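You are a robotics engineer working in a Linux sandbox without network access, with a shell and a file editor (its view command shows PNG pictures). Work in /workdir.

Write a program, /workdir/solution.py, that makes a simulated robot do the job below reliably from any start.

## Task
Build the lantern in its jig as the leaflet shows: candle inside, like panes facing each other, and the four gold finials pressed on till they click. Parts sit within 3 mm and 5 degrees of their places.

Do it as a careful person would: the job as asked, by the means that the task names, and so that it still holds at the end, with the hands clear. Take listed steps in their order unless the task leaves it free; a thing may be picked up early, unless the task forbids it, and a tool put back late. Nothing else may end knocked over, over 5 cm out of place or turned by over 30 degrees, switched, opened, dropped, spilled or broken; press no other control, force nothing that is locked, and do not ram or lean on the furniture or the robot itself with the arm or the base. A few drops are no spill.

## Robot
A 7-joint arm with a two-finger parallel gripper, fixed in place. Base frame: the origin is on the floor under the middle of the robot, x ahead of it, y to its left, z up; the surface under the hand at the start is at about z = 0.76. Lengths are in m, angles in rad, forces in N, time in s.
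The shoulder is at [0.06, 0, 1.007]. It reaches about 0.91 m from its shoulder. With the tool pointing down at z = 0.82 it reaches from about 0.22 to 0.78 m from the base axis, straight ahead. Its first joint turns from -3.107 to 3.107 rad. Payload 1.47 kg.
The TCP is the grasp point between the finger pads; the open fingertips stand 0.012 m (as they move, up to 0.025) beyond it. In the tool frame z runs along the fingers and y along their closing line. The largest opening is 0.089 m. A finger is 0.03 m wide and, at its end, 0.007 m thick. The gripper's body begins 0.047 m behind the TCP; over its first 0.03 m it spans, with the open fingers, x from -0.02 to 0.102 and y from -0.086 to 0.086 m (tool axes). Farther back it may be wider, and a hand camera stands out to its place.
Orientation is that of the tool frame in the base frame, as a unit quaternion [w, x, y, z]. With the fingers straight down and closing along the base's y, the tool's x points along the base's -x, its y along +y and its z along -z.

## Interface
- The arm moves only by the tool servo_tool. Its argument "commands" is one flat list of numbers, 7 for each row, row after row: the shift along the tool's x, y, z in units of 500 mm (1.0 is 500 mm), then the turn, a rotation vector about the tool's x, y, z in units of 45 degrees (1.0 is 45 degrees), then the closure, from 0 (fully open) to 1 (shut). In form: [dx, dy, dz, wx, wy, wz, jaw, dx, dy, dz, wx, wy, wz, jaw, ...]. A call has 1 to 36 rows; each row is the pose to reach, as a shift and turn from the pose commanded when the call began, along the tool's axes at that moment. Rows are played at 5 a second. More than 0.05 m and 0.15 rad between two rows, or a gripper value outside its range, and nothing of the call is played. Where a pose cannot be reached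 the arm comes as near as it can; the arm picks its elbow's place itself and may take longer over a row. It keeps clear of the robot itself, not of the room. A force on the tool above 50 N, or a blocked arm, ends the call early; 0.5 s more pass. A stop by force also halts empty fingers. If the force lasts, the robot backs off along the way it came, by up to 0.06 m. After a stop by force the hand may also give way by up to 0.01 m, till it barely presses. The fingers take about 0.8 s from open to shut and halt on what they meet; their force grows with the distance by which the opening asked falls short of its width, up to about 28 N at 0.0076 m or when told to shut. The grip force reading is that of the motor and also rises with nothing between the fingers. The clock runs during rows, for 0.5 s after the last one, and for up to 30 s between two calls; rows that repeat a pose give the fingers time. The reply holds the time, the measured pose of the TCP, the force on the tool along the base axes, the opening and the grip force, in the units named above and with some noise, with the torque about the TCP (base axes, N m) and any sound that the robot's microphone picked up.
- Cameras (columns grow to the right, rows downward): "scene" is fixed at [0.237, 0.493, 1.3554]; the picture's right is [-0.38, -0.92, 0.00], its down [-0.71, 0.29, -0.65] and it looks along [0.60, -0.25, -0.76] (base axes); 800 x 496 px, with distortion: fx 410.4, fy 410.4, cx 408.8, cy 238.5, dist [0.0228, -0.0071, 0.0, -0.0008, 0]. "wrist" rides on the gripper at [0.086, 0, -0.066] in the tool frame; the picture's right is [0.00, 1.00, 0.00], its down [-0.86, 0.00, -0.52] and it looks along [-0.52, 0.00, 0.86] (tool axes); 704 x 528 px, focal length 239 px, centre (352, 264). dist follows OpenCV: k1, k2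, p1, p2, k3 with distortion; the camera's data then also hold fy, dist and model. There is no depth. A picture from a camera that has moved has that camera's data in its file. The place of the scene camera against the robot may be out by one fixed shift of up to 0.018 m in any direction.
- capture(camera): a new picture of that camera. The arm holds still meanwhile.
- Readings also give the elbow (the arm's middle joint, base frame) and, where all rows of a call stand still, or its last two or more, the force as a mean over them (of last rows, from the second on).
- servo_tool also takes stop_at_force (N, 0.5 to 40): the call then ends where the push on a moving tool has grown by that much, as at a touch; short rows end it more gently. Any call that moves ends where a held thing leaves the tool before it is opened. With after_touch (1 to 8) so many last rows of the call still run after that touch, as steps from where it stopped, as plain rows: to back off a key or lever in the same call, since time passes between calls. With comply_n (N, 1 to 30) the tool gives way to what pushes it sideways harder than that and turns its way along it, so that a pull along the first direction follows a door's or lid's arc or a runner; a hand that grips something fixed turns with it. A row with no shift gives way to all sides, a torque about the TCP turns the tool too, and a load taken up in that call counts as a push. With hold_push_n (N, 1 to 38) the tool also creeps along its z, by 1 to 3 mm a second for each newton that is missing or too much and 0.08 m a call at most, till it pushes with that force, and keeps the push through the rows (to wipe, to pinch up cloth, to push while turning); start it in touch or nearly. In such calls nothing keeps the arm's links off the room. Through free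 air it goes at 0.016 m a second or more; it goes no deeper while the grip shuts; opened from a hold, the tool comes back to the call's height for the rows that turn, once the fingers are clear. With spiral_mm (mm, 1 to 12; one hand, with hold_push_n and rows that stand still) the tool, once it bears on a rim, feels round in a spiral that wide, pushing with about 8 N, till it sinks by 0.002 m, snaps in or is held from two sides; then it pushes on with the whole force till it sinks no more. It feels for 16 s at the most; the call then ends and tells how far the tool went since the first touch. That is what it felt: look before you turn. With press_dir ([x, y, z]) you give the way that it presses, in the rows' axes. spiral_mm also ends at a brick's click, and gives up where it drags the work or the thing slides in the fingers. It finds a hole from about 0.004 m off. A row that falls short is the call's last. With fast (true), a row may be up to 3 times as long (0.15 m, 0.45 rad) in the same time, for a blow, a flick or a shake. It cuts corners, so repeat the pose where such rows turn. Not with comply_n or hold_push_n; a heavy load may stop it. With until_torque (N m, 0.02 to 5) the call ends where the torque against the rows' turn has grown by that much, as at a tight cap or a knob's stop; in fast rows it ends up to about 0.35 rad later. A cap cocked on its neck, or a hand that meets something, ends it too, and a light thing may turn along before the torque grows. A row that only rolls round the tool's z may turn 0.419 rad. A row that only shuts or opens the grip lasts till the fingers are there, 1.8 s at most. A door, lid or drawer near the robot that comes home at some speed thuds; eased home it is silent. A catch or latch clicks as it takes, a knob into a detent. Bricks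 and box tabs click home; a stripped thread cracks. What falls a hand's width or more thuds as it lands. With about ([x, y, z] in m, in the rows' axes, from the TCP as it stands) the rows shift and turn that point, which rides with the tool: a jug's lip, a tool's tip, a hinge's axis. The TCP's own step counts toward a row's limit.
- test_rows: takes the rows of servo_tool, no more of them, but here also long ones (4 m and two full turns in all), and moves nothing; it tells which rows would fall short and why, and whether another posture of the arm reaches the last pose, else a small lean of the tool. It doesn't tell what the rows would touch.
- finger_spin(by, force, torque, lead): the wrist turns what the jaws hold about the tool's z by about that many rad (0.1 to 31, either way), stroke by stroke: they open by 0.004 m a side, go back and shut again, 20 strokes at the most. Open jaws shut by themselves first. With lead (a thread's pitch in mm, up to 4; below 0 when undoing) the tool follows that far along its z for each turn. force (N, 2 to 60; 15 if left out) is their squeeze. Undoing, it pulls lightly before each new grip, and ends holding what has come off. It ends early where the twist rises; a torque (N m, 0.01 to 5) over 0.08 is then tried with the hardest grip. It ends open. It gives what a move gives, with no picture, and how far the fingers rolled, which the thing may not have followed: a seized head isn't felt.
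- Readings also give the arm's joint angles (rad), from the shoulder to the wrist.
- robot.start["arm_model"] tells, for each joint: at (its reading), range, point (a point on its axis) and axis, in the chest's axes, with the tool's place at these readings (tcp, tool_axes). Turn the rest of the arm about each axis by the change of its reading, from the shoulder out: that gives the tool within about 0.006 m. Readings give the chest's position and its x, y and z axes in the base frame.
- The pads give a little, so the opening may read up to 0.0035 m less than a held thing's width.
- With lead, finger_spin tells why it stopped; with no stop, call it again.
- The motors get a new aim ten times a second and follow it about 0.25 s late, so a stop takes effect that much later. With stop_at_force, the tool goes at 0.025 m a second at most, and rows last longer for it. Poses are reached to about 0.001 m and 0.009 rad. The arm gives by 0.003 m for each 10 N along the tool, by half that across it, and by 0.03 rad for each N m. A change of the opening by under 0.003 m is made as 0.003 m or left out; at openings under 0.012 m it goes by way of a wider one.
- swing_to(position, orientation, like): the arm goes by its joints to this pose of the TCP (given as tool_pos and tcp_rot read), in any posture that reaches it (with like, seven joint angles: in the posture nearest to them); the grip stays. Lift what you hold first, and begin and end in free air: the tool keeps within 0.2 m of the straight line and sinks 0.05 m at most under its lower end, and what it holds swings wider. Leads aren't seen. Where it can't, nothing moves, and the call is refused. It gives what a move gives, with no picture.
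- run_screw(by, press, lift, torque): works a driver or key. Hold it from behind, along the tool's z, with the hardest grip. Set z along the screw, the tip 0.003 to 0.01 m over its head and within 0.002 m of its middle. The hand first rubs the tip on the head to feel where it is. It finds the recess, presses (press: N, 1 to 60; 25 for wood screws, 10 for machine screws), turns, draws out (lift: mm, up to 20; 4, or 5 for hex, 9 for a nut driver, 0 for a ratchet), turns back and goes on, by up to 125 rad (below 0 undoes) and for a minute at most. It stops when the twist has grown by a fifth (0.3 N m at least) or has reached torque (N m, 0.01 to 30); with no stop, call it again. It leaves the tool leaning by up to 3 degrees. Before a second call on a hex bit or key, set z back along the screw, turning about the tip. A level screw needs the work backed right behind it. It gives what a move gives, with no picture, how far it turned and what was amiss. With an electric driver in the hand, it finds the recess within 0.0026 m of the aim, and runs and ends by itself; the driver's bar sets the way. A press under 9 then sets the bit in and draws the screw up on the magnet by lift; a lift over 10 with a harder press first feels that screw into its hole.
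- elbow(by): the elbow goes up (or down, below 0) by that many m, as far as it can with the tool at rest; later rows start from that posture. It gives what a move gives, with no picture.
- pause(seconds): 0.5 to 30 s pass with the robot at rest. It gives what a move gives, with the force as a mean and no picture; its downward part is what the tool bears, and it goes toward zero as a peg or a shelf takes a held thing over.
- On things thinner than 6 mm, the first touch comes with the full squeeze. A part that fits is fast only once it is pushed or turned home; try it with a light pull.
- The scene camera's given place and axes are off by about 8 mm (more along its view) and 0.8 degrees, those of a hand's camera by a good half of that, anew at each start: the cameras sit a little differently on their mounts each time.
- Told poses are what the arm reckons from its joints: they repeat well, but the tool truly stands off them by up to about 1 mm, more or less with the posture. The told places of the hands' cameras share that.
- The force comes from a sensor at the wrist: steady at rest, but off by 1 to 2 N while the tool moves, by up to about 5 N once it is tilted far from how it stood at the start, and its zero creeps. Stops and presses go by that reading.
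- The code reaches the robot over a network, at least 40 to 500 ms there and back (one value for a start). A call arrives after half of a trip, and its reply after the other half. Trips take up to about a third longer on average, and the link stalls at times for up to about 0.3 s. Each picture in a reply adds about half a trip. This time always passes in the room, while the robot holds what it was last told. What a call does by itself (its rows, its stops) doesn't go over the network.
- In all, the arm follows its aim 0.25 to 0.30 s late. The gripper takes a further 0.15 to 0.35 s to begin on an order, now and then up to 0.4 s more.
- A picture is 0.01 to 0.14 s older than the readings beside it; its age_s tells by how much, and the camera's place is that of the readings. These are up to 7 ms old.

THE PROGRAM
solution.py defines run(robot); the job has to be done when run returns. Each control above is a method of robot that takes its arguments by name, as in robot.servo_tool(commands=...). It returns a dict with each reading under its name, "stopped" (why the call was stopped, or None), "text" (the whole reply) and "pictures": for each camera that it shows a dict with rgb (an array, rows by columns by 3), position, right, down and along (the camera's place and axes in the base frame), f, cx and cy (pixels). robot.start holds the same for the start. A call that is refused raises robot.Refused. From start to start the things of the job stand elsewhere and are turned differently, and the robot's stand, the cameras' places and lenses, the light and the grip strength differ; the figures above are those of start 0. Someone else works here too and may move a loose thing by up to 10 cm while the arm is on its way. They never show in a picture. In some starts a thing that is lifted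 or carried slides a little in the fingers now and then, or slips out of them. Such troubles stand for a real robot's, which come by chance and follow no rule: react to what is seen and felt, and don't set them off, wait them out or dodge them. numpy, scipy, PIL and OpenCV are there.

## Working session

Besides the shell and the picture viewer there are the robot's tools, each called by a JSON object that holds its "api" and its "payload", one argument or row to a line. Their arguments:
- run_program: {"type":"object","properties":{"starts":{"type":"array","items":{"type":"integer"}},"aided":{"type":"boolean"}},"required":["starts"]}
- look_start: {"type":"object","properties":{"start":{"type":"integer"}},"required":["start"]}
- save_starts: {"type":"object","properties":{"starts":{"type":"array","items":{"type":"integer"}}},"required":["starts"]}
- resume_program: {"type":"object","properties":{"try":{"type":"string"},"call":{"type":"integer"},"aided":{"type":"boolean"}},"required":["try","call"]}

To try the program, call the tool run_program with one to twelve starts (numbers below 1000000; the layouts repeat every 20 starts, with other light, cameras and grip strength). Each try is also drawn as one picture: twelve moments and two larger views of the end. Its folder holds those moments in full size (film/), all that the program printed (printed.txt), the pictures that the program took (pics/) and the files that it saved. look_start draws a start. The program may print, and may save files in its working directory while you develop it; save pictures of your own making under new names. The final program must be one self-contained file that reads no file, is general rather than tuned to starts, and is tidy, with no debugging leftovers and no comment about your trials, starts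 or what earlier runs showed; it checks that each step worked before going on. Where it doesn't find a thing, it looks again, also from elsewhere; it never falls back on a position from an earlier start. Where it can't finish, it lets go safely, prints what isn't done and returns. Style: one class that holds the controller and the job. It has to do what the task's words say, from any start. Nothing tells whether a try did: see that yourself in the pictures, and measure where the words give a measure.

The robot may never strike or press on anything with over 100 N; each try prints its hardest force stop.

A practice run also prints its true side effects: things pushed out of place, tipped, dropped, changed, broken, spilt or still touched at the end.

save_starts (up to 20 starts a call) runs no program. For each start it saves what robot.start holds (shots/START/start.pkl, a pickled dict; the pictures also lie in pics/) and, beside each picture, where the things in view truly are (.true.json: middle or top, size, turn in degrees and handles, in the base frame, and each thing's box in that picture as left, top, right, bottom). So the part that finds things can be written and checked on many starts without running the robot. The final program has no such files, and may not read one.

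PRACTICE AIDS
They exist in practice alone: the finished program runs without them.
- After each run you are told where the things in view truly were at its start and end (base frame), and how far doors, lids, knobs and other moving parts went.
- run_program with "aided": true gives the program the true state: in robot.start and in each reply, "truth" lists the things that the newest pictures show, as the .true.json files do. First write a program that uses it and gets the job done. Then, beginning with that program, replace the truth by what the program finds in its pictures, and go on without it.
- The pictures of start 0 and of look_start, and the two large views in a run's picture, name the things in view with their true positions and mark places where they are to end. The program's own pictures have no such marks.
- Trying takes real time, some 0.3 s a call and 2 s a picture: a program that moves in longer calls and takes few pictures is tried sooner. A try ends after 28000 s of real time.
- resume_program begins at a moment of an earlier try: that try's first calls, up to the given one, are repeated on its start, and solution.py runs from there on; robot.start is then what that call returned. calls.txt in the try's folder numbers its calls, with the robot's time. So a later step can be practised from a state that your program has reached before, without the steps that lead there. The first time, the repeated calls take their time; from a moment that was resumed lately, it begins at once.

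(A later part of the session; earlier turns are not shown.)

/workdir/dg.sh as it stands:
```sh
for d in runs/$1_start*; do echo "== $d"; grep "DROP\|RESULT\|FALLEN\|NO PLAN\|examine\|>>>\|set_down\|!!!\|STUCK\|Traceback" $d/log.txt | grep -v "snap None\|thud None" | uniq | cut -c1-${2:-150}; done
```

{"api": "run_program", "payload": {
  "starts": [88,89,90,91,92,93],
  "aided": true
}}

```text
start 88: the program ran to its end; ended at 550 s after 324 calls; force stops 0; side effects: none; picture: runs/027_start88/film.png
truly, at the start (base frame, m): battery candle middle [0.445, 0.295, 0.832], turned -90.0 degrees; grooved post middle [0.485, 0.485, 0.866], turned -90.0 degrees; grooved post middle [0.485, 0.415, 0.866], turned -90.0 degrees; grooved post middle [0.56, 0.485, 0.866], turned -90.0 degrees; grooved post middle [0.56, 0.415, 0.866], turned -90.0 degrees; pink lantern pane middle [0.6, -0.055, 0.848], turned -90.0 degrees; blue lantern pane middle [0.6, -0.175, 0.848], turned -90.0 degrees; blue lantern pane middle [0.54, -0.055, 0.848], turned -90.0 degrees; pink lantern pane middle [0.54, -0.175, 0.848], turned -90.0 degrees; lantern top frame middle [0.565, 0.295, 0.83], turned -90.0 degrees; gilt finial middle [0.47, -0.02, 0.818], turned -90.0 degrees; gilt finial middle [0.47, -0.082, 0.818], turned -90.0 degrees; gilt finial middle [0.47, -0.144, 0.818], turned -90.0 degrees; gilt finial middle [0.47, -0.206, 0.818], turned -90.0 degrees; lantern foot middle [0.52, 0.12, 0.811], turned -90.0 degrees
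truly, at the end (base frame, m): battery candle middle [0.52, 0.12, 0.848], turned -90.0 degrees; grooved post middle [0.568, 0.072, 0.874], turned -90.0 degrees; grooved post middle [0.568, 0.168, 0.874], turned 1.0 degrees; grooved post middle [0.472, 0.072, 0.874], turned -90.0 degrees; grooved post middle [0.472, 0.168, 0.874], turned -180.0 degrees; pink lantern pane middle [0.6, -0.055, 0.848], turned -90.0 degrees; blue lantern pane middle [0.6, -0.175, 0.848], turned -90.0 degrees; blue lantern pane middle [0.519, 0.168, 0.87], turned 180.0 degrees; pink lantern pane middle [0.568, 0.119, 0.87], turned -90.0 degrees; lantern top frame middle [0.565, 0.295, 0.83], turned -90.0 degrees; gilt finial middle [0.47, -0.02, 0.818], turned -90.0 degrees; gilt finial middle [0.47, -0.082, 0.818], turned -90.0 degrees; gilt finial middle [0.47, -0.144, 0.818], turned -90.0 degrees; gilt finial middle [0.47, -0.206, 0.818], turned -90.0 degrees; drying box door middle [0.851, -0.126, 0.887], turned to 0.0 degrees (shut 0.0, open 110.0); drying box knob middle [0.844, -0.304, 0.84], turned to -35.0 degrees (shut -35.0, open 35.0)
truly, parts that move: drying box door turns from 0 (shut) to 110 (open) degrees: 0 at the start, 0 to 0 on the way, 0 at the end; drying box knob turns from -35 (shut) to 35 (open) degrees: -35 at the start, -35 to -35 on the way, -35 at the end
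Trying again: the pink pane is not in the fingers.
Trying again: the blue pane is not in the fingers.
Trying again: the fingers met something on their way round the blue pane.
stop the arm fell short
calls 324 t 549.6 real 504

start 89: the program ran to its end; ended at 734 s after 417 calls; force stops 0; side effects: none; picture: runs/027_start89/film.png
truly, at the start (base frame, m): battery candle middle [0.345, 0.195, 0.832], turned -90.0 degrees; grooved post middle [0.385, 0.385, 0.866], turned -90.0 degrees; grooved post middle [0.385, 0.315, 0.866], turned -90.0 degrees; grooved post middle [0.46, 0.385, 0.866], turned -90.0 degrees; grooved post middle [0.46, 0.315, 0.866], turned -90.0 degrees; pink lantern pane middle [0.5, -0.155, 0.848], turned -90.0 degrees; blue lantern pane middle [0.5, -0.275, 0.848], turned -90.0 degrees; blue lantern pane middle [0.44, -0.155, 0.848], turned -90.0 degrees; pink lantern pane middle [0.44, -0.275, 0.848], turned -90.0 degrees; lantern top frame middle [0.465, 0.195, 0.83], turned -90.0 degrees; gilt finial middle [0.37, -0.12, 0.818], turned -90.0 degrees; gilt finial middle [0.37, -0.182, 0.818], turned -90.0 degrees; gilt finial middle [0.37, -0.244, 0.818], turned -90.0 degrees; gilt finial middle [0.37, -0.306, 0.818], turned -90.0 degrees; lantern foot middle [0.42, 0.02, 0.811], turned -90.0 degrees; lantern work board middle [0.42, 0.02, 0.792], turned -90.0 degrees
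truly, at the end (base frame, m): battery candle middle [0.419, 0.02, 0.848], turned -90.0 degrees; grooved post middle [0.468, -0.032, 0.875], turned -90.0 degrees; grooved post middle [0.468, 0.072, 0.875], turned 0.0 degrees; grooved post middle [0.372, -0.032, 0.875], turned 0.0 degrees; grooved post middle [0.372, 0.072, 0.875], turned 0.0 degrees; pink lantern pane middle [0.401, 0.023, 0.928], turned -94.0 degrees; blue lantern pane middle [0.419, -0.032, 0.87], turned -179.0 degrees; blue lantern pane middle [0.42, 0.072, 0.87], turned 0.0 degrees; pink lantern pane middle [0.468, 0.021, 0.87], turned -90.0 degrees; lantern top frame middle [0.465, 0.195, 0.83], turned -90.0 degrees; gilt finial middle [0.37, -0.12, 0.818], turned -90.0 degrees; gilt finial middle [0.37, -0.182, 0.818], turned -90.0 degrees; gilt finial middle [0.37, -0.244, 0.818], turned -90.0 degrees; gilt finial middle [0.37, -0.306, 0.818], turned -90.0 degrees; lantern foot middle [0.42, 0.02, 0.811], turned -90.0 degrees; lantern work board middle [0.42, 0.02, 0.792], turned -90.0 degrees
truly, parts that move: drying box door turns from 0 (shut) to 110 (open) degrees: 0 at the start, 0 to 0 on the way, 0 at the end; drying box knob turns from -35 (shut) to 35 (open) degrees: -35 at the start, -35 to -35 on the way, -35 at the end
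Trying again: the post is not in the fingers.
Trying again: the pink pane is not in the fingers.
Trying again: the blue pane is not in the fingers.
Trying again: the pink pane is not in the fingers.
calls 417 t 734.2 real 809

start 90: the program ran to its end; ended at 1372 s after 759 calls; force stops 0; side effects: none; picture: runs/027_start90/film.png
truly, at the start (base frame, m): battery candle middle [0.495, 0.295, 0.832], turned -90.0 degrees; grooved post middle [0.535, 0.485, 0.866], turned -90.0 degrees; grooved post middle [0.535, 0.415, 0.866], turned -90.0 degrees; grooved post middle [0.61, 0.485, 0.866], turned -90.0 degrees; grooved post middle [0.61, 0.415, 0.866], turned -90.0 degrees; pink lantern pane middle [0.65, -0.055, 0.848], turned -90.0 degrees; blue lantern pane middle [0.65, -0.175, 0.848], turned -90.0 degrees; blue lantern pane middle [0.59, -0.055, 0.848], turned -90.0 degrees; pink lantern pane middle [0.59, -0.175, 0.848], turned -90.0 degrees; lantern top frame middle [0.615, 0.295, 0.83], turned -90.0 degrees; gilt finial middle [0.52, -0.02, 0.818], turned -90.0 degrees; gilt finial middle [0.52, -0.082, 0.818], turned -90.0 degrees; gilt finial middle [0.52, -0.144, 0.818], turned -90.0 degrees; gilt finial middle [0.52, -0.206, 0.818], turned -90.0 degrees; lantern foot middle [0.57, 0.12, 0.811], turned -90.0 degrees; lantern work board middle [0.57, 0.12, 0.792], turned -90.0 degrees
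truly, at the end (base frame, m): battery candle middle [0.571, 0.12, 0.848], turned -90.0 degrees; grooved post middle [0.618, 0.168, 0.874], turned -179.0 degrees; grooved post middle [0.522, 0.072, 0.874], turned -90.0 degrees; grooved post middle [0.523, 0.168, 0.874], turned 180.0 degrees; pink lantern pane middle [0.6, 0.022, 0.824], turned 0.0 degrees; blue lantern pane middle [0.57, 0.073, 0.87], turned -180.0 degrees; blue lantern pane middle [0.571, 0.168, 0.87], turned 0.0 degrees; pink lantern pane middle [0.619, 0.12, 0.87], turned 90.0 degrees; lantern top frame middle [0.57, 0.121, 0.944], turned -90.0 degrees; gilt finial middle [0.618, 0.168, 0.941], turned -91.0 degrees; gilt finial middle [0.559, -0.154, 0.809], turned 178.0 degrees; gilt finial middle [0.618, 0.073, 0.941], turned -89.0 degrees; gilt finial middle [0.523, 0.168, 0.941], turned -90.0 degrees; lantern foot middle [0.57, 0.12, 0.811], turned -90.0 degrees; lantern work board middle [0.57, 0.12, 0.792], turned -90.0 degrees; felt block middle [0.825, 0.255, 0.774], turned -55.0 degrees
truly, parts that move: drying box door turns from 0 (shut) to 110 (open) degrees: 0 at the start, 0 to 0 on the way, 0 at the end; drying box knob turns from -35 (shut) to 35 (open) degrees: -35 at the start, -35 to -35 on the way, -35 at the end
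Trying again: the post is not in the fingers.
Trying again: the post is not in the fingers.
Trying again: the pink pane is not in the fingers.
Trying again: the finial is not in the fingers.
calls 759 t 1371.9 real 1645

start 91: the program ran to its end; ended at 1485 s after 826 calls; force stops 0; side effects: none; picture: runs/027_start91/film.png
truly, at the start (base frame, m): battery candle middle [0.395, 0.145, 0.832], turned -90.0 degrees; grooved post middle [0.435, 0.335, 0.866], turned -90.0 degrees; grooved post middle [0.435, 0.265, 0.866], turned -90.0 degrees; grooved post middle [0.51, 0.335, 0.866], turned -90.0 degrees; grooved post middle [0.51, 0.265, 0.866], turned -90.0 degrees; pink lantern pane middle [0.55, -0.205, 0.848], turned -90.0 degrees; blue lantern pane middle [0.55, -0.325, 0.848], turned -90.0 degrees; blue lantern pane middle [0.49, -0.205, 0.848], turned -90.0 degrees; pink lantern pane middle [0.49, -0.325, 0.848], turned -90.0 degrees; lantern top frame middle [0.515, 0.145, 0.83], turned -90.0 degrees; gilt finial middle [0.42, -0.17, 0.818], turned -90.0 degrees; gilt finial middle [0.42, -0.232, 0.818], turned -90.0 degrees; gilt finial middle [0.42, -0.294, 0.818], turned -90.0 degrees; gilt finial middle [0.42, -0.356, 0.818], turned -90.0 degrees; lantern foot middle [0.47, -0.03, 0.811], turned -90.0 degrees; lantern work board middle [0.47, -0.03, 0.792], turned -90.0 degrees
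truly, at the end (base frame, m): battery candle middle [0.471, -0.031, 0.848], turned -87.0 degrees; grooved post middle [0.514, -0.078, 0.875], turned -90.0 degrees; grooved post middle [0.514, 0.018, 0.875], turned 0.0 degrees; grooved post middle [0.376, -0.157, 0.808], turned 127.0 degrees; grooved post middle [0.421, 0.093, 0.812], turned 35.0 degrees; pink lantern pane middle [0.258, -0.047, 0.761], turned -80.0 degrees; blue lantern pane middle [0.55, -0.325, 0.848], turned -90.0 degrees; blue lantern pane middle [0.291, 0.0, 0.764], turned 0.0 degrees; pink lantern pane middle [0.514, -0.031, 0.87], turned 90.0 degrees; lantern top frame middle [0.457, -0.03, 0.925], turned -90.0 degrees; gilt finial middle [0.42, -0.17, 0.818], turned -90.0 degrees; gilt finial middle [0.42, -0.232, 0.818], turned -90.0 degrees; gilt finial middle [0.42, -0.294, 0.818], turned -90.0 degrees; gilt finial middle [0.42, -0.356, 0.818], turned -90.0 degrees; lantern foot middle [0.47, -0.03, 0.811], turned -90.0 degrees; lantern work board middle [0.47, -0.03, 0.792], turned -90.0 degrees
truly, parts that move: drying box door turns from 0 (shut) to 110 (open) degrees: 0 at the start, 0 to 0 on the way, 0 at the end; drying box knob turns from -35 (shut) to 35 (open) degrees: -35 at the start, -35 to -35 on the way, -35 at the end
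Trying again: the pink pane is not in the fingers.
Trying again: the blue pane is not in the fingers.
Trying again: the pink pane is not in the fingers.
Trying again: the top frame does not show in its place.
calls 826 t 1485.3 real 1745

start 92: the program ran to its end; ended at 1783 s after 890 calls; force stops 0; side effects: none; picture: runs/027_start92/film.png
truly, at the start (base frame, m): battery candle middle [0.395, 0.195, 0.832], turned -90.0 degrees; grooved post middle [0.435, 0.385, 0.866], turned -90.0 degrees; grooved post middle [0.435, 0.315, 0.866], turned -90.0 degrees; grooved post middle [0.51, 0.385, 0.866], turned -90.0 degrees; grooved post middle [0.51, 0.315, 0.866], turned -90.0 degrees; pink lantern pane middle [0.55, -0.155, 0.848], turned -90.0 degrees; blue lantern pane middle [0.55, -0.275, 0.848], turned -90.0 degrees; blue lantern pane middle [0.49, -0.155, 0.848], turned -90.0 degrees; pink lantern pane middle [0.49, -0.275, 0.848], turned -90.0 degrees; lantern top frame middle [0.515, 0.195, 0.83], turned -90.0 degrees; gilt finial middle [0.42, -0.12, 0.818], turned -90.0 degrees; gilt finial middle [0.42, -0.182, 0.818], turned -90.0 degrees; gilt finial middle [0.42, -0.244, 0.818], turned -90.0 degrees; gilt finial middle [0.42, -0.306, 0.818], turned -90.0 degrees; lantern foot middle [0.47, 0.02, 0.811], turned -90.0 degrees; lantern work board middle [0.47, 0.02, 0.792], turned -90.0 degrees
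truly, at the end (base frame, m): grooved post middle [0.519, -0.028, 0.874], turned -90.0 degrees; grooved post middle [0.519, 0.068, 0.874], turned 0.0 degrees; grooved post middle [0.422, -0.028, 0.874], turned -89.0 degrees; grooved post middle [0.422, 0.068, 0.874], turned 0.0 degrees; pink lantern pane middle [0.519, 0.02, 0.87], turned 90.0 degrees; blue lantern pane middle [0.47, -0.028, 0.87], turned 0.0 degrees; blue lantern pane middle [0.471, 0.069, 0.87], turned 0.0 degrees; pink lantern pane middle [0.465, -0.256, 0.82], turned -12.0 degrees; lantern top frame middle [0.471, 0.02, 0.944], turned -90.0 degrees; gilt finial middle [0.519, 0.068, 0.941], turned -90.0 degrees; gilt finial middle [0.49, -0.231, 0.809], turned 86.0 degrees; gilt finial middle [0.519, -0.028, 0.941], turned -86.0 degrees; gilt finial middle [0.422, 0.068, 0.941], turned -120.0 degrees; mixing cup middle [0.732, 0.358, 0.795], turned -90.0 degrees; paint cup middle [0.72, 0.45, 0.79], turned -90.0 degrees; wax tin middle [0.75, 0.245, 0.77], turned -90.0 degrees
truly, parts that move: drying box door turns from 0 (shut) to 110 (open) degrees: 0 at the start, 0 to 0 on the way, 0 at the end; drying box knob turns from -35 (shut) to 35 (open) degrees: -35 at the start, -35 to -35 on the way, -35 at the end
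Trying again: the candle is not in the fingers.
Trying again: the fingers met something on their way round the candle.
Trying again: the pink pane is not in the fingers.
Trying again: the finial is not in the fingers.
calls 890 t 1783.0 real 1768

start 93: the program ran to its end; ended at 1497 s after 898 calls; force stops 0; side effects: none; picture: runs/027_start93/film.png
truly, at the start (base frame, m): battery candle middle [0.395, 0.145, 0.832], turned -90.0 degrees; grooved post middle [0.435, 0.335, 0.866], turned -90.0 degrees; grooved post middle [0.435, 0.265, 0.866], turned -90.0 degrees; grooved post middle [0.51, 0.335, 0.866], turned -90.0 degrees; grooved post middle [0.51, 0.265, 0.866], turned -90.0 degrees; pink lantern pane middle [0.55, -0.205, 0.848], turned -90.0 degrees; blue lantern pane middle [0.55, -0.325, 0.848], turned -90.0 degrees; blue lantern pane middle [0.49, -0.205, 0.848], turned -90.0 degrees; pink lantern pane middle [0.49, -0.325, 0.848], turned -90.0 degrees; lantern top frame middle [0.515, 0.145, 0.83], turned -90.0 degrees; gilt finial middle [0.42, -0.17, 0.818], turned -90.0 degrees; gilt finial middle [0.42, -0.232, 0.818], turned -90.0 degrees; gilt finial middle [0.42, -0.294, 0.818], turned -90.0 degrees; gilt finial middle [0.42, -0.356, 0.818], turned -90.0 degrees; lantern foot middle [0.47, -0.03, 0.811], turned -90.0 degrees; lantern work board middle [0.47, -0.03, 0.792], turned -90.0 degrees
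truly, at the end (base frame, m): grooved post middle [0.518, -0.078, 0.874], turned -91.0 degrees; grooved post middle [0.518, 0.018, 0.874], turned 0.0 degrees; grooved post middle [0.422, -0.078, 0.874], turned -90.0 degrees; grooved post middle [0.422, 0.018, 0.874], turned 0.0 degrees; pink lantern pane middle [0.519, -0.031, 0.87], turned -90.0 degrees; blue lantern pane middle [0.471, -0.078, 0.87], turned 0.0 degrees; blue lantern pane middle [0.47, 0.018, 0.87], turned 1.0 degrees; pink lantern pane middle [0.422, -0.031, 0.87], turned -90.0 degrees; lantern top frame middle [0.512, 0.153, 0.822], turned -178.0 degrees; gilt finial middle [0.42, -0.232, 0.818], turned -90.0 degrees; gilt finial middle [0.42, -0.294, 0.818], turned -90.0 degrees; gilt finial middle [0.42, -0.356, 0.818], turned -90.0 degrees; lantern foot middle [0.47, -0.03, 0.811], turned -90.0 degrees; lantern work board middle [0.47, -0.03, 0.792], turned -90.0 degrees; felt block middle [0.725, 0.105, 0.774], turned -55.0 degrees; wax tin middle [0.75, 0.195, 0.77], turned -90.0 degrees
truly, parts that move: drying box door turns from 0 (shut) to 110 (open) degrees: 0 at the start, 0 to 0 on the way, 0 at the end; drying box knob turns from -35 (shut) to 35 (open) degrees: -35 at the start, -35 to -35 on the way, -35 at the end
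Trying again: the blue pane is not in the fingers.
Trying again: the pink pane is not in the fingers.
Trying again: the top frame is not in the fingers.
Trying again: the top frame is not in the fingers.
Trying again: the top frame is not in the fingers.
Trying again: the top frame is not in the fingers.
Trying again: the top frame is not in the fingers.
Trying again: the top frame is not in the fingers.
Trying again: the top frame is not in the fingers.
Trying again: the top frame is not in the fingers.
calls 898 t 1496.8 real 1600
```

```bash
cd /workdir && ./dg.sh 027 170
```

```text
== runs/027_start88
DROP step 5 pink pane at [  27.6 -215.8  242.8]
>>> Trying again: the pink pane is not in the fingers.
[201 t348 p201] examine True spot [  32.5 -247.5   55.4] tilt 64 ERR [-1.  -0.2  0.5] true yaw -90.0 tilt 64 
[206 t348 p201] plan ==== pink pane lean -45 pick 91 place 90 FALLEN pick tilt 19 w 3 tcp [  8.8   0.  103.8] short 30 cpu 3
DROP step 6 blue pane at [  15.4 -125.9  242.7]
>>> Trying again: the blue pane is not in the fingers.
[286 t479 p286] examine True spot [-36.3 -40.9  42.4] tilt 90 ERR [-1.1  0.1 -1. ] true yaw -166.0 tilt 90 
[289 t479 p286] plan ==== blue pane lean 75 pick 104 place 0 FALLEN pick tilt 18 w 3 tcp [-52.8   0.   85.3] short 60 
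>>> Trying again: the fingers met something on their way round the blue pane.
>>> stop the arm fell short
>>> calls 324 t 549.6 real 504
== runs/027_start89
DROP step 4 post at [-43.9 -28.8 261.6]
>>> Trying again: the post is not in the fingers.
[183 t321 p183] examine True spot [-42.5 -29.4  42. ] tilt 0 ERR [ 0.6 -0.5 -0.3] true yaw -90.0 tilt 0 
DROP step 5 pink pane at [  32.1 -167.7  242.9]
>>> Trying again: the pink pane is not in the fingers.
[256 t446 p256] examine True spot [  23.3 -157.5   93.1] tilt 53 ERR [-1.1 -0.4 -1.9] true yaw 179.0 tilt 53 
[261 t446 p256] plan ==== pink pane lean 30 pick -1 place 90 FALLEN pick tilt 23 w 3 tcp [-6.2  0.  90.8] short 30 cpu 4
DROP step 7 blue pane at [  39.8 -171.7  242.9]
>>> Trying again: the blue pane is not in the fingers.
[370 t647 p370] examine True spot [  82.4 -105.4   35.8] tilt 90 ERR [ 0.5 -0.9 -0.8] true yaw -15.0 tilt 90 
[375 t647 p370] plan ==== blue pane lean 45 pick 75 place 0 FALLEN pick tilt 46 w 3 tcp [-44.6   0.  106.6] short 60 
DROP step 8 pink pane at [-18.6 -40.  243. ]
>>> Trying again: the pink pane is not in the fingers.
>>> calls 417 t 734.2 real 809
== runs/027_start90
DROP step 1 post at [ 38.7  75.4 259. ]
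>>> Trying again: the post is not in the fingers.
[113 t204 p113] examine True spot [ 15.1 139.    1.7] tilt 90 ERR [-0.6 -0.6 -1.1] true yaw -161.0 tilt 90 
[115 t204 p113] plan ==== post NO PLAN 
[120 t204 p113] plan ==== post lean 0 pick -78 place 90 FALLEN pick tilt 1 w 16 tcp [24.3  0.   2. ] short 0 STAGE 
[128 t204 p113] plan ==== post lean -45 pick 90 place 90 FALLEN pick tilt 45 w 16 tcp [22.9  0.  88.9] short 0 
[146 t266 p137] set_down  
[159 t290 p159] examine True spot [-85. 180. -14.] tilt 90 ERR [-0.7  0.2 -0.5] true yaw 93.0 tilt 90 
[171 t302 p168] plan ==== post lean 75 pick -90 place -0 FALLEN pick tilt 15 w 16 tcp [-23.5   0.   88.3] short 0 
DROP step 2 post at [ 22.   57.5 261.4]
>>> Trying again: the post is not in the fingers.
[247 t437 p247] examine True spot [-49.   35.6   8.5] tilt 90 ERR [ 0.1 -0.8 -0.9] true yaw -72.0 tilt 90 
[255 t437 p247] plan ==== post NO PLAN 
[258 t437 p247] plan ==== post lean 15 pick 18 place 90 FALLEN pick tilt 15 w 16 tcp [23.5  0.  88.3] short 0 STAGE 
[266 t437 p247] plan ==== post NO PLAN 
[274 t437 p247] plan ==== post NO PLAN 
[277 t437 p247] plan ==== post lean 15 pick 18 place 45 FALLEN pick tilt 15 w 16 tcp [23.5  0.  88.3] short 0 STAGE 
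[283 t437 p247] plan ==== post NO PLAN 
[286 t437 p247] plan ==== post lean 30 pick 18 place -0 FALLEN pick tilt 30 w 16 tcp [24.5  0.  96.2] short 0 STAGE 
[290 t437 p247] plan ==== post NO PLAN 
[293 t437 p247] plan ==== post lean 15 pick 18 place -45 FALLEN pick tilt 15 w 16 tcp [23.5  0.  88.3] short 0 STAGE 
[296 t437 p247] plan ==== post lean 75 pick 135 place -0 FALLEN pick tilt 15 w 16 tcp [-23.5   0.   88.3] short 0 
[312 t504 p304] set_down  
[324 t525 p324] examine True spot [-85. 150. -14.] tilt 90 ERR [-0.8 -0.6 -0.9] true yaw -135.0 tilt 90 
[340 t544 p333] plan ==== post lean 75 pick 135 place -0 FALLEN pick tilt 15 w 16 tcp [-23.5   0.   88.3] short 0 
DROP step 8 pink pane at [  29.1 -104.7  243. ]
>>> Trying again: the pink pane is not in the fingers.
[555 t981 p555] examine True spot [  18.3 -115.1    7.3] tilt 61 ERR [-0.2 -1.  -0.2] true yaw 0.0 tilt 61 
[555 t981 p555] plan ==== pink pane NO PLAN 
[556 t981 p555] plan ==== pink pane NO PLAN 
[557 t981 p555] plan ==== pink pane NO PLAN 
[558 t981 p555] plan ==== pink pane NO PLAN 
RESULT fail pink pane the pink pane cannot be taken as it lies
[578 t1025 p576] descend h 7.2 F [-0.7, 0.2, 1.1] T [-0.11, -0.19, 0.01] STUCK 
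[583 t1036 p581] descend h 7.6 F [-0.5, 0.1, 1.1] T [-0.11, -0.17, 0.0] STUCK 
[590 t1048 p588] descend h 6.1 F [-0.3, 0.3, -0.1] T [-0.07, -0.02, 0.0] STUCK 
[597 t1059 p595] descend h 8.5 F [-0.6, -0.1, 0.3] T [0.0, -0.02, 0.01] STUCK 
[604 t1071 p602] descend h 6.4 F [-0.4, 0.5, -0.3] T [-0.06, -0.09, 0.0] STUCK 
DROP step 11 finial at [  -8.1 -137.1  229. ]
>>> Trying again: the finial is not in the fingers.
[696 t1228 p696] examine True spot [ -11.3 -271.7   -2.5] tilt 90 ERR [-0.2 -0.5 -0.3] true yaw 178.0 tilt 90 
[696 t1228 p696] plan ==== finial NO PLAN 
[726 t1296 p717] plan ==== finial NO PLAN 
[758 t1363 p749] plan ==== finial NO PLAN 
RESULT fail finial the finial cannot be taken as it lies
>>> calls 759 t 1371.9 real 1645
== runs/027_start91
DROP step 5 pink pane at [  70.2 -119.   243.2]
>>> Trying again: the pink pane is not in the fingers.
[203 t364 p203] examine True spot [108.3 -69.5 -18.2] tilt 97 ERR [ 0.2 -0.2 -0.9] true yaw -28.0 tilt 96 
[207 t364 p203] plan ==== pink pane NO PLAN 
[210 t364 p203] plan ==== pink pane NO PLAN 
[213 t364 p203] plan ==== pink pane lean 0 pick 62 place 90 FALLEN pick tilt 14 w 86 tcp [ -0.  -11.9  95. ] short 0 STAGE 
[214 t364 p203] plan ==== pink pane NO PLAN 
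[217 t364 p203] plan ==== pink pane lean 0 pick 62 place -0 FALLEN pick tilt 14 w 86 tcp [ -0.  -11.9   5. ] short 0 STAGE 
[217 t364 p203] plan ==== pink pane NO PLAN 
[219 t364 p203] plan ==== pink pane NO PLAN 
[221 t364 p203] plan ==== pink pane NO PLAN 
DROP step 6 blue pane at [  4.8  -0.5 243.4]
>>> Trying again: the blue pane is not in the fingers.
[302 t515 p302] examine True spot [-14.8  27.7  21.5] tilt 90 ERR [-0.5  0.3 -0.8] true yaw -38.0 tilt 90 
[302 t515 p302] plan ==== blue pane NO PLAN 
RESULT fail blue pane the blue pane cannot be taken as it lies
[303 t527 p302] plan ==== blue pane NO PLAN 
RESULT fail blue pane the blue pane cannot be taken as it lies
[307 t528 p302] plan ==== pink pane lean 75 pick 62 place -0 FALLEN pick tilt 25 w 86 tcp [-0.  -7.6 97. ] short 60 
>>> Trying again: the pink pane is not in the fingers.
[664 t1222 p664] examine True spot [-167.  -42.  -56.] tilt 89 ERR [-0.4  0.5  0.6] true yaw -80.0 tilt 90 
[664 t1222 p664] plan ==== pink pane NO PLAN 
[666 t1222 p664] plan ==== pink pane NO PLAN 
[669 t1222 p664] plan ==== pink pane lean 0 pick 10 place 90 FALLEN pick tilt 1 w 86 tcp [ -0.  -11.9  35. ] short 0 STAGE 
[671 t1222 p664] plan ==== pink pane NO PLAN 
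[674 t1222 p664] plan ==== pink pane lean 0 pick 10 place -0 FALLEN pick tilt 1 w 86 tcp [ -0.  -11.9  35. ] short 0 STAGE 
[676 t1222 p664] plan ==== pink pane NO PLAN 
RESULT fail pink pane the pink pane cannot be taken as it lies
>>> Trying again: the top frame does not show in its place.
[743 t1334 p743] examine False spot [ 201.2 -205.6  -50.7] ERR [ 213.7 -205.8 -136.8] true yaw -90.0 tilt 26 
[756 t1357 p756] examine False spot [63.3 -1.2 66.5] ERR [ 76.   -1.2 -19.6] true yaw -90.0 tilt 26 
[769 t1380 p769] examine False spot [-37.5 -89.3  -4.5] ERR [-24.9 -89.3 -90.7] true yaw -90.0 tilt 26 
[799 t1433 p799] examine False spot [ 210.2 -200.8  -53.1] ERR [ 222.7 -201.  -139.2] true yaw -90.0 tilt 26 
[812 t1459 p812] examine False spot [257.6 135.9 -32.6] ERR [ 270.3  135.7 -118.7] true yaw -90.0 tilt 26 
[825 t1482 p825] examine False spot [-60.   -2.   58.2] ERR [-47.3  -2.  -27.9] true yaw -90.0 tilt 26 
RESULT fail top frame no top frame is to be found
>>> calls 826 t 1485.3 real 1745
== runs/027_start92
DROP step 0 candle at [ -3.5   8.8 203. ]
>>> Trying again: the candle is not in the fingers.
[91 t164 p91] examine False spot [ 213.1 -193.7  -50.7] ERR [  -2.6 -238.6    1.4] true yaw -10.0 tilt 90 cpu 4
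[104 t197 p104] examine True spot [204.3  48.4 -43.2] tilt 88 ERR [1.5 0.4 0.5] true yaw -10.0 tilt 90 cpu 3
[107 t197 p104] plan ==== candle lean -45 pick 80 place -0 FALLEN pick tilt 43 w 38 tcp [ 7.6  0.  51.6] short 0 
>>> Trying again: the fingers met something on their way round the candle.
[152 t283 p152] examine False spot [ 215.  -194.   -51.6] ERR [   5.2 -240.9    0.5] true yaw -9.0 tilt 90 cpu 3
[165 t314 p165] examine True spot [202.6  53.9 -42.4] tilt 88 ERR [ 1.  -0.2  0.6] true yaw -9.0 tilt 90 cpu 4
[169 t314 p165] plan ==== candle lean -45 pick 81 place -0 FALLEN pick tilt 43 w 38 tcp [21.7  0.  44.7] short 0 
DROP step 5 pink pane at [  27.  -226.6  242.8]
>>> Trying again: the pink pane is not in the fingers.
[333 t657 p333] examine True spot [ -23.9 -263.4  -29.1] tilt 90 ERR [1.2 0.1 0.3] true yaw -12.0 tilt 90 
[333 t657 p333] plan ==== pink pane NO PLAN 
[418 t855 p418] plan ==== pink pane NO PLAN 
RESULT fail pink pane the pink pane cannot be taken as it lies
DROP step 11 finial at [ 32.8 -72.4 229. ]
>>> Trying again: the finial is not in the fingers.
[522 t1046 p522] examine False spot [240.  40. -56.] ERR [ 192.4   -7.9 -175.9] true yaw -90.0 tilt 0 
[535 t1074 p535] examine False spot [155.5 114.7  72.3] ERR [107.9  66.9 -47.7] true yaw -90.0 tilt 0 
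[548 t1101 p548] examine False spot [134.4 -84.8 105.9] ERR [  86.7 -132.6  -14.1] true yaw -90.0 tilt 0 
[578 t1152 p578] examine False spot [238.  39. -56.] ERR [ 190.3   -8.9 -175.9] true yaw -90.0 tilt 0 
[591 t1183 p591] examine False spot [259.7 442.8 -26.5] ERR [ 212.3  394.9 -146.4] true yaw -90.0 tilt 0 cpu 4
[604 t1214 p604] examine False spot [233.  400.5  18. ] ERR [ 185.6  352.6 -101.9] true yaw -90.0 tilt 0 
[666 t1328 p666] examine False spot [240.  40. -56.] ERR [ 192.4   -7.9 -175.9] true yaw -90.0 tilt 0 
[679 t1355 p679] examine False spot [145.5 123.3  87.6] ERR [ 97.9  75.5 -32.3] true yaw -90.0 tilt 0 
[692 t1381 p692] examine False spot [143.8 -79.2  95.8] ERR [ 97.1 -31.  -24.1] true yaw -86.0 tilt 0 
[722 t1433 p722] examine False spot [238.  39. -56.] ERR [ 190.3   -8.9 -175.9] true yaw -90.0 tilt 0 
[735 t1463 p735] examine False spot [259.7 442.4 -26.7] ERR [ 212.3  394.5 -146.6] true yaw -90.0 tilt 0 cpu 4
[748 t1495 p748] examine False spot [234.7 401.5  16. ] ERR [ 187.3  353.6 -103.9] true yaw -90.0 tilt 0 cpu 3
[807 t1609 p807] examine False spot [240.  40. -56.] ERR [ 192.4   -7.9 -175.9] true yaw -90.0 tilt 0 
[820 t1636 p820] examine False spot [138.4 -83.6 101.8] ERR [ 90.6 -35.4 -18.1] true yaw -86.0 tilt 0 
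[833 t1661 p833] examine False spot [147.7 124.   86.2] ERR [100.1  76.2 -33.7] true yaw -90.0 tilt 0 
[863 t1714 p863] examine False spot [238.  39. -56.] ERR [ 190.3   -8.9 -175.9] true yaw -90.0 tilt 0 
[876 t1747 p876] examine False spot [260.9 442.4 -27.8] ERR [ 213.5  394.6 -147.8] true yaw -90.0 tilt 0 cpu 4
[889 t1778 p889] examine False spot [235.6 401.4  16. ] ERR [ 188.2  353.5 -103.9] true yaw -90.0 tilt 0 
RESULT fail finial no finial is to be found
>>> calls 890 t 1783.0 real 1768
== runs/027_start93
[128 t237 p126] descend h 11.2 F [-1.1, 0.5, 0.3] T [-0.03, -0.05, -0.01] STUCK 
[135 t246 p133] descend h 11.4 F [-0.3, 0.6, 0.1] T [-0.08, -0.04, -0.02] STUCK 
[142 t254 p140] descend h 10.3 F [-0.5, 0.7, -0.3] T [-0.02, -0.06, -0.02] STUCK 
DROP step 7 blue pane at [  42.8 -180.9  243. ]
>>> Trying again: the blue pane is not in the fingers.
[280 t502 p280] examine True spot [  19.6 -122.3   -6.5] tilt 111 ERR [ 0.  -0.5 -0.3] true yaw -175.0 tilt 111 
[284 t512 p280] plan ==== blue pane NO PLAN 
[287 t512 p280] plan ==== blue pane lean 75 pick -85 place 90 FALLEN pick tilt 6 w 86 tcp [-0.  -7.6 97. ] short 60 
DROP step 8 pink pane at [   2.5 -218.6  242.8]
>>> Trying again: the pink pane is not in the fingers.
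[370 t655 p370] examine True spot [  30.5 -211.     1.2] tilt 115 ERR [-0.2  0.2 -0.6] true yaw -88.0 tilt 115 
[374 t665 p370] plan ==== pink pane NO PLAN 
[377 t665 p370] plan ==== pink pane lean 0 pick 2 place -90 FALLEN pick tilt 26 w 86 tcp [ -0.  -11.9   5. ] short 0 STAGE 
[377 t665 p370] plan ==== pink pane NO PLAN 
[380 t665 p370] plan ==== pink pane lean 0 pick 2 place 90 FALLEN pick tilt 26 w 86 tcp [ -0.  -11.9   5. ] short 0 STAGE 
[382 t665 p370] plan ==== pink pane NO PLAN 
[385 t665 p370] plan ==== pink pane lean 0 pick 2 place 0 FALLEN pick tilt 26 w 86 tcp [ -0.  -11.9   5. ] short 0 STAGE 
[387 t665 p370] plan ==== pink pane NO PLAN 
[390 t665 p370] plan ==== pink pane lean -15 pick 2 place 0 FALLEN pick tilt 50 w 86 tcp [-0.   3.1 91.5] short 60 
DROP step 9 top frame at [ 25.4  98.3 203. ]
>>> Trying again: the top frame is not in the fingers.
[472 t808 p472] examine False spot [ 202.6 -206.2  -50.5] ERR [ 160.6 -389.2  -33. ] true yaw -178.0 tilt 148 
[485 t832 p485] examine True spot [ -8.8 176.6  18.9] tilt 32 ERR [  0.4 -18.8  30.8] true yaw -178.0 tilt 148 
[492 t842 p485] plan ==== top frame lean -30 pick 92 place -90 FALLEN pick tilt 2 w 14 tcp [12.2  0.  49.1] short 0 
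>>> Trying again: the top frame is not in the fingers.
[539 t916 p539] examine False spot [ 201.1 -204.6  -49.3] ERR [ 159.  -387.7  -31.7] true yaw -178.0 tilt 148 
[552 t940 p552] examine True spot [ -9.1 176.1  19.1] tilt 32 ERR [  0.5 -18.8  30.4] true yaw -178.0 tilt 148 
[556 t940 p552] plan ==== top frame lean -30 pick 92 place 90 FALLEN pick tilt 2 w 14 tcp [12.2  0.  49.1] short 0 
>>> Trying again: the top frame is not in the fingers.
[604 t1018 p604] examine False spot [ 201.7 -205.3  -50.2] ERR [ 159.6 -388.4  -32.7] true yaw -178.0 tilt 148 
[617 t1042 p617] examine True spot [ -9.2 177.   19. ] tilt 32 ERR [  0.5 -18.8  30.5] true yaw -178.0 tilt 148 
[624 t1053 p617] plan ==== top frame lean -30 pick 92 place -90 FALLEN pick tilt 2 w 14 tcp [12.2  0.  49.1] short 0 
>>> Trying again: the top frame is not in the fingers.
[671 t1129 p671] examine False spot [ 201.6 -205.8  -50.4] ERR [ 159.6 -388.8  -32.8] true yaw -178.0 tilt 148 
[684 t1153 p684] examine True spot [ -9.  176.1  18.7] tilt 32 ERR [  0.5 -18.9  30.4] true yaw -178.0 tilt 148 
[688 t1153 p684] plan ==== top frame lean -30 pick 92 place 90 FALLEN pick tilt 2 w 14 tcp [12.2  0.  49.1] short 0 
>>> Trying again: the top frame is not in the fingers.
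[736 t1231 p736] examine False spot [ 201.6 -205.8  -50.4] ERR [ 159.6 -388.8  -32.8] true yaw -178.0 tilt 148 
[749 t1255 p749] examine True spot [ -9.  176.6  18.9] tilt 32 ERR [  0.5 -18.9  30.4] true yaw -178.0 tilt 148 
[756 t1265 p749] plan ==== top frame lean -30 pick 92 place -90 FALLEN pick tilt 2 w 14 tcp [12.2  0.  49.1] short 0 
>>> Trying again: the top frame is not in the fingers.
[803 t1342 p803] examine False spot [ 201.1 -204.6  -49.3] ERR [ 159.  -387.7  -31.7] true yaw -178.0 tilt 148 
[816 t1366 p816] examine True spot [ -8.7 176.2  19.4] tilt 32 ERR [  0.6 -18.9  30.5] true yaw -178.0 tilt 148 
[820 t1366 p816] plan ==== top frame lean -30 pick 92 place 90 FALLEN pick tilt 2 w 14 tcp [12.2  0.  49.1] short 0 
>>> Trying again: the top frame is not in the fingers.
[868 t1444 p868] examine False spot [ 201.1 -204.6  -49.3] ERR [ 159.  -387.7  -31.7] true yaw -178.0 tilt 148 
[881 t1467 p881] examine True spot [ -9.1 176.8  18.8] tilt 32 ERR [  0.4 -18.9  30.4] true yaw -178.0 tilt 148 
[888 t1478 p881] plan ==== top frame lean -30 pick 92 place -90 FALLEN pick tilt 2 w 14 tcp [12.2  0.  49.1] short 0 
>>> Trying again: the top frame is not in the fingers.
RESULT fail top frame the top frame went wrong again and again
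>>> calls 898 t 1496.8 real 1600
```

View /workdir/runs/027_start89/film.png

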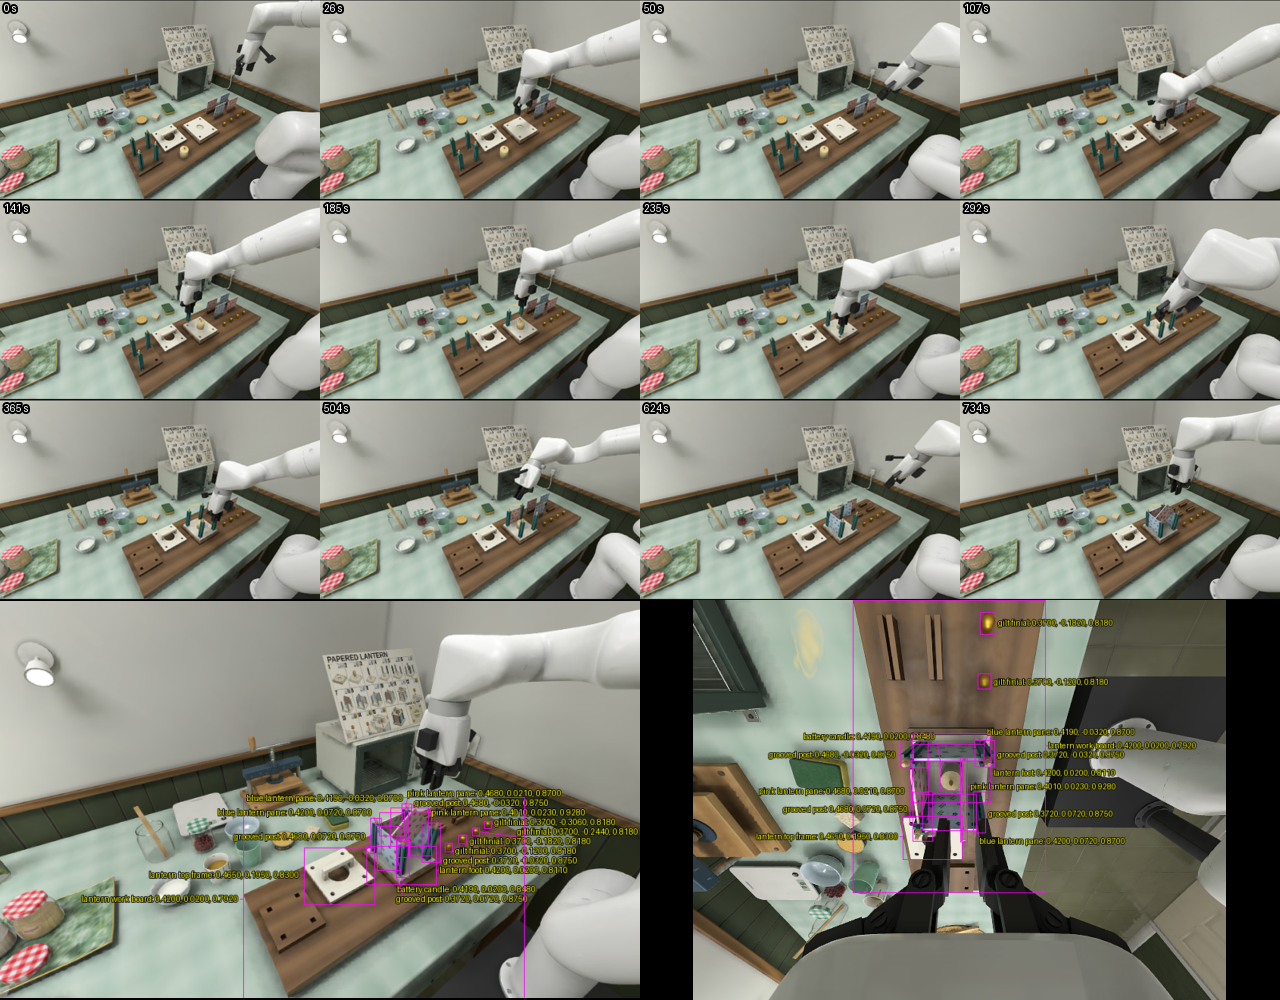

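```bash
cd /workdir && tail -32 runs/027_start89/log.txt | cut -c1-200; echo; tail -14 runs/027_start88/log.txt | cut -c1-220; cat mt.py
```

```text
[333 t597 p333] shows False ERR [  0.3 -97.2  -1.1] true yaw 0.0 tilt 0 
      fit blue pane d [0. 0. 0.] [ 0.  0. -0.] n 0 s 0.00
[336 t600 p336] shows False ERR [  0.3 -97.2  -1.1] true yaw 0.0 tilt 0 
      fit blue pane d [0.  1.8 0. ] [ 0.   0.  -1.5] n 2 s 0.10
[340 t604 p340] shows False ERR [  0.3 -97.2  -1.1] true yaw 0.0 tilt 0 
      fallen n 136 s 0.90 tilt 90
[370 t647 p370] examine True spot [  82.4 -105.4   35.8] tilt 90 ERR [ 0.5 -0.9 -0.8] true yaw -15.0 tilt 90 
[370 t647 p370] search  cpu 5
[375 t647 p370] plan ==== blue pane lean 45 pick 75 place 0 FALLEN pick tilt 46 w 3 tcp [-44.6   0.  106.6] short 60 
      fit blue pane d [ 0.   0.4 -0. ] [-0.  0. -0.] n 29 s 1.00
[379 t658 p379] measure_fallen ERR [ 0.1 -0.8 -0.8] true yaw -15.0 tilt 90 joints [0.548, 0.475, -0.312, 1.637, -0.463, 1.581, -1.028] 
[384 t668 p383] take w 0.0027 
      fit blue pane d [-0.  -0.7  0. ] [-0.4  0.  -0. ] n 20 s 1.00
[388 t677 p388] watch_load slide 0 [-43.6   0.7 107.4] [ -0.4 -45.   -0.2] ERR [ 0.6 -1.1 -0.2] true yaw -180.0 tilt 0 
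[389 t679 p388] descend h 135.0 F [0.0, 0.2, -0.2] T [-0.01, 0.03, -0.05] 
      fit blue pane d [ 0.  -0.1  0. ] [-0.1  0.   0. ] n 20 s 1.00
[391 t680 p391] watch_load slide 0 [-43.6   0.8 107.4] [ -0.5 -45.   -0.2] ERR [ 0.7 -0.5  0. ] true yaw -180.0 tilt 0 
      fit foot d [-0.4 -0.1  0. ] [0.  0.  0.1] n 9 s 1.00
[394 t693 p391] descend h 88.0 F [-0.2, 0.2, 0.0] T [-0.01, 0.02, -0.04] 
[396 t698 p391] descend h 60.0 F [0.3, 0.0, -0.2] T [0.0, 0.05, -0.03] 
[401 t705 p401] wedges False true tilts [0, 0, 0, 0] 
      fit blue pane d [0.  0.5 0. ] [ 0.   0.  -0.3] n 20 s 1.00
[402 t705 p402] shows True ERR [ 1.  -0.3 -1.1] true yaw 180.0 tilt 0 
[402 t705 p402] plan ==== pink pane lean 0 pick -90 place -90 
[406 t711 p406] measure ERR [ 2.2 -0.7 -1.1] true yaw -90.0 tilt 2 joints [0.014, -0.164, -0.374, 2.293, 0.005, 0.838, -0.361] 
[411 t723 p410] take w 0.0027 
DROP step 8 pink pane at [-18.6 -40.  243. ]
>>> Trying again: the pink pane is not in the fingers.
[416 t734 p410] recover  
      fit pink pane d [-0.   0.4  0. ] [0.  0.  0.3] n 5 s 0.62
[417 t734 p417] shows True ERR [-28.7  -3.3 -59.1] true yaw -94.0 tilt 45 
>>> calls 417 t 734.2 real 809

[303 t509 p302] descend h 135.0 F [-0.4, 2.2, 0.8] T [-0.07, 0.16, -0.3] 
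      fit blue pane d [ 0.  -0.1  0. ] [-0.  -0.   0.1] n 22 s 1.00
[305 t510 p305] watch_load slide 0 [-68.6   0.2  72.8] [  0.1 -75.   -0.2] ERR [-0.5 -0.6 -1.3] true yaw -180.0 tilt 0 
      fit foot d [-0.  -0.6  0. ] [ 0.   0.  -0.1] n 5 s 1.00
[308 t523 p305] descend h 88.0 F [-0.2, 2.3, 0.7] T [-0.08, 0.15, -0.32] 
[310 t528 p305] descend h 60.0 F [-0.5, 2.3, 0.7] T [-0.08, 0.16, -0.32] 
[316 t537 p316] wedges False true tilts [0, 0, 0, 0] 
      fit blue pane d [-0.   0.3  0. ] [0. 0. 0.] n 20 s 1.00
[317 t537 p317] shows True ERR [ 0.3 -0.7 -1. ] true yaw 180.0 tilt 0 
[317 t537 p317] plan ==== blue pane lean 0 pick -90 place 0 
[321 t543 p321] measure ERR [-0.3 -0.4 -1. ] true yaw -90.0 tilt 0 joints [-0.864, 1.03, 1.349, 1.122, 2.114, -1.449, -2.93] 
>>> Trying again: the fingers met something on their way round the blue pane.
>>> stop the arm fell short
>>> calls 324 t 549.6 real 504
import sys,glob,cv2,numpy as np
run=sys.argv[1]; lo,hi=int(sys.argv[2]),int(sys.argv[3]); cols=int(sys.argv[4]) if len(sys.argv)>4 else 4
crop=[int(x) for x in sys.argv[5].split(',')] if len(sys.argv)>5 else None
fs=[f for f in sorted(glob.glob(f'runs/{run}/pics/*_wrist.png'),key=lambda f:int(f.split('/')[-1].split('_')[0])) if lo<=int(f.split('/')[-1].split('_')[0])<=hi]
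W=1600//cols; ims=[]
for f in fs:
    im=cv2.imread(f)
    if crop: im=im[crop[1]:crop[3],crop[0]:crop[2]]
    im=cv2.resize(im,(W,W*im.shape[0]//im.shape[1]),interpolation=cv2.INTER_AREA if W<im.shape[1] else cv2.INTER_CUBIC); cv2.putText(im,f.split('/')[-1][:4],(5,20),0,.7,(0,0,255),2); ims.append(im)
while len(ims)%cols: ims.append(ims[0]*0)
cv2.imwrite('v/a.png',np.vstack([np.hstack(ims[i:i+cols]) for i in range(0,len(ims),cols)]))
```

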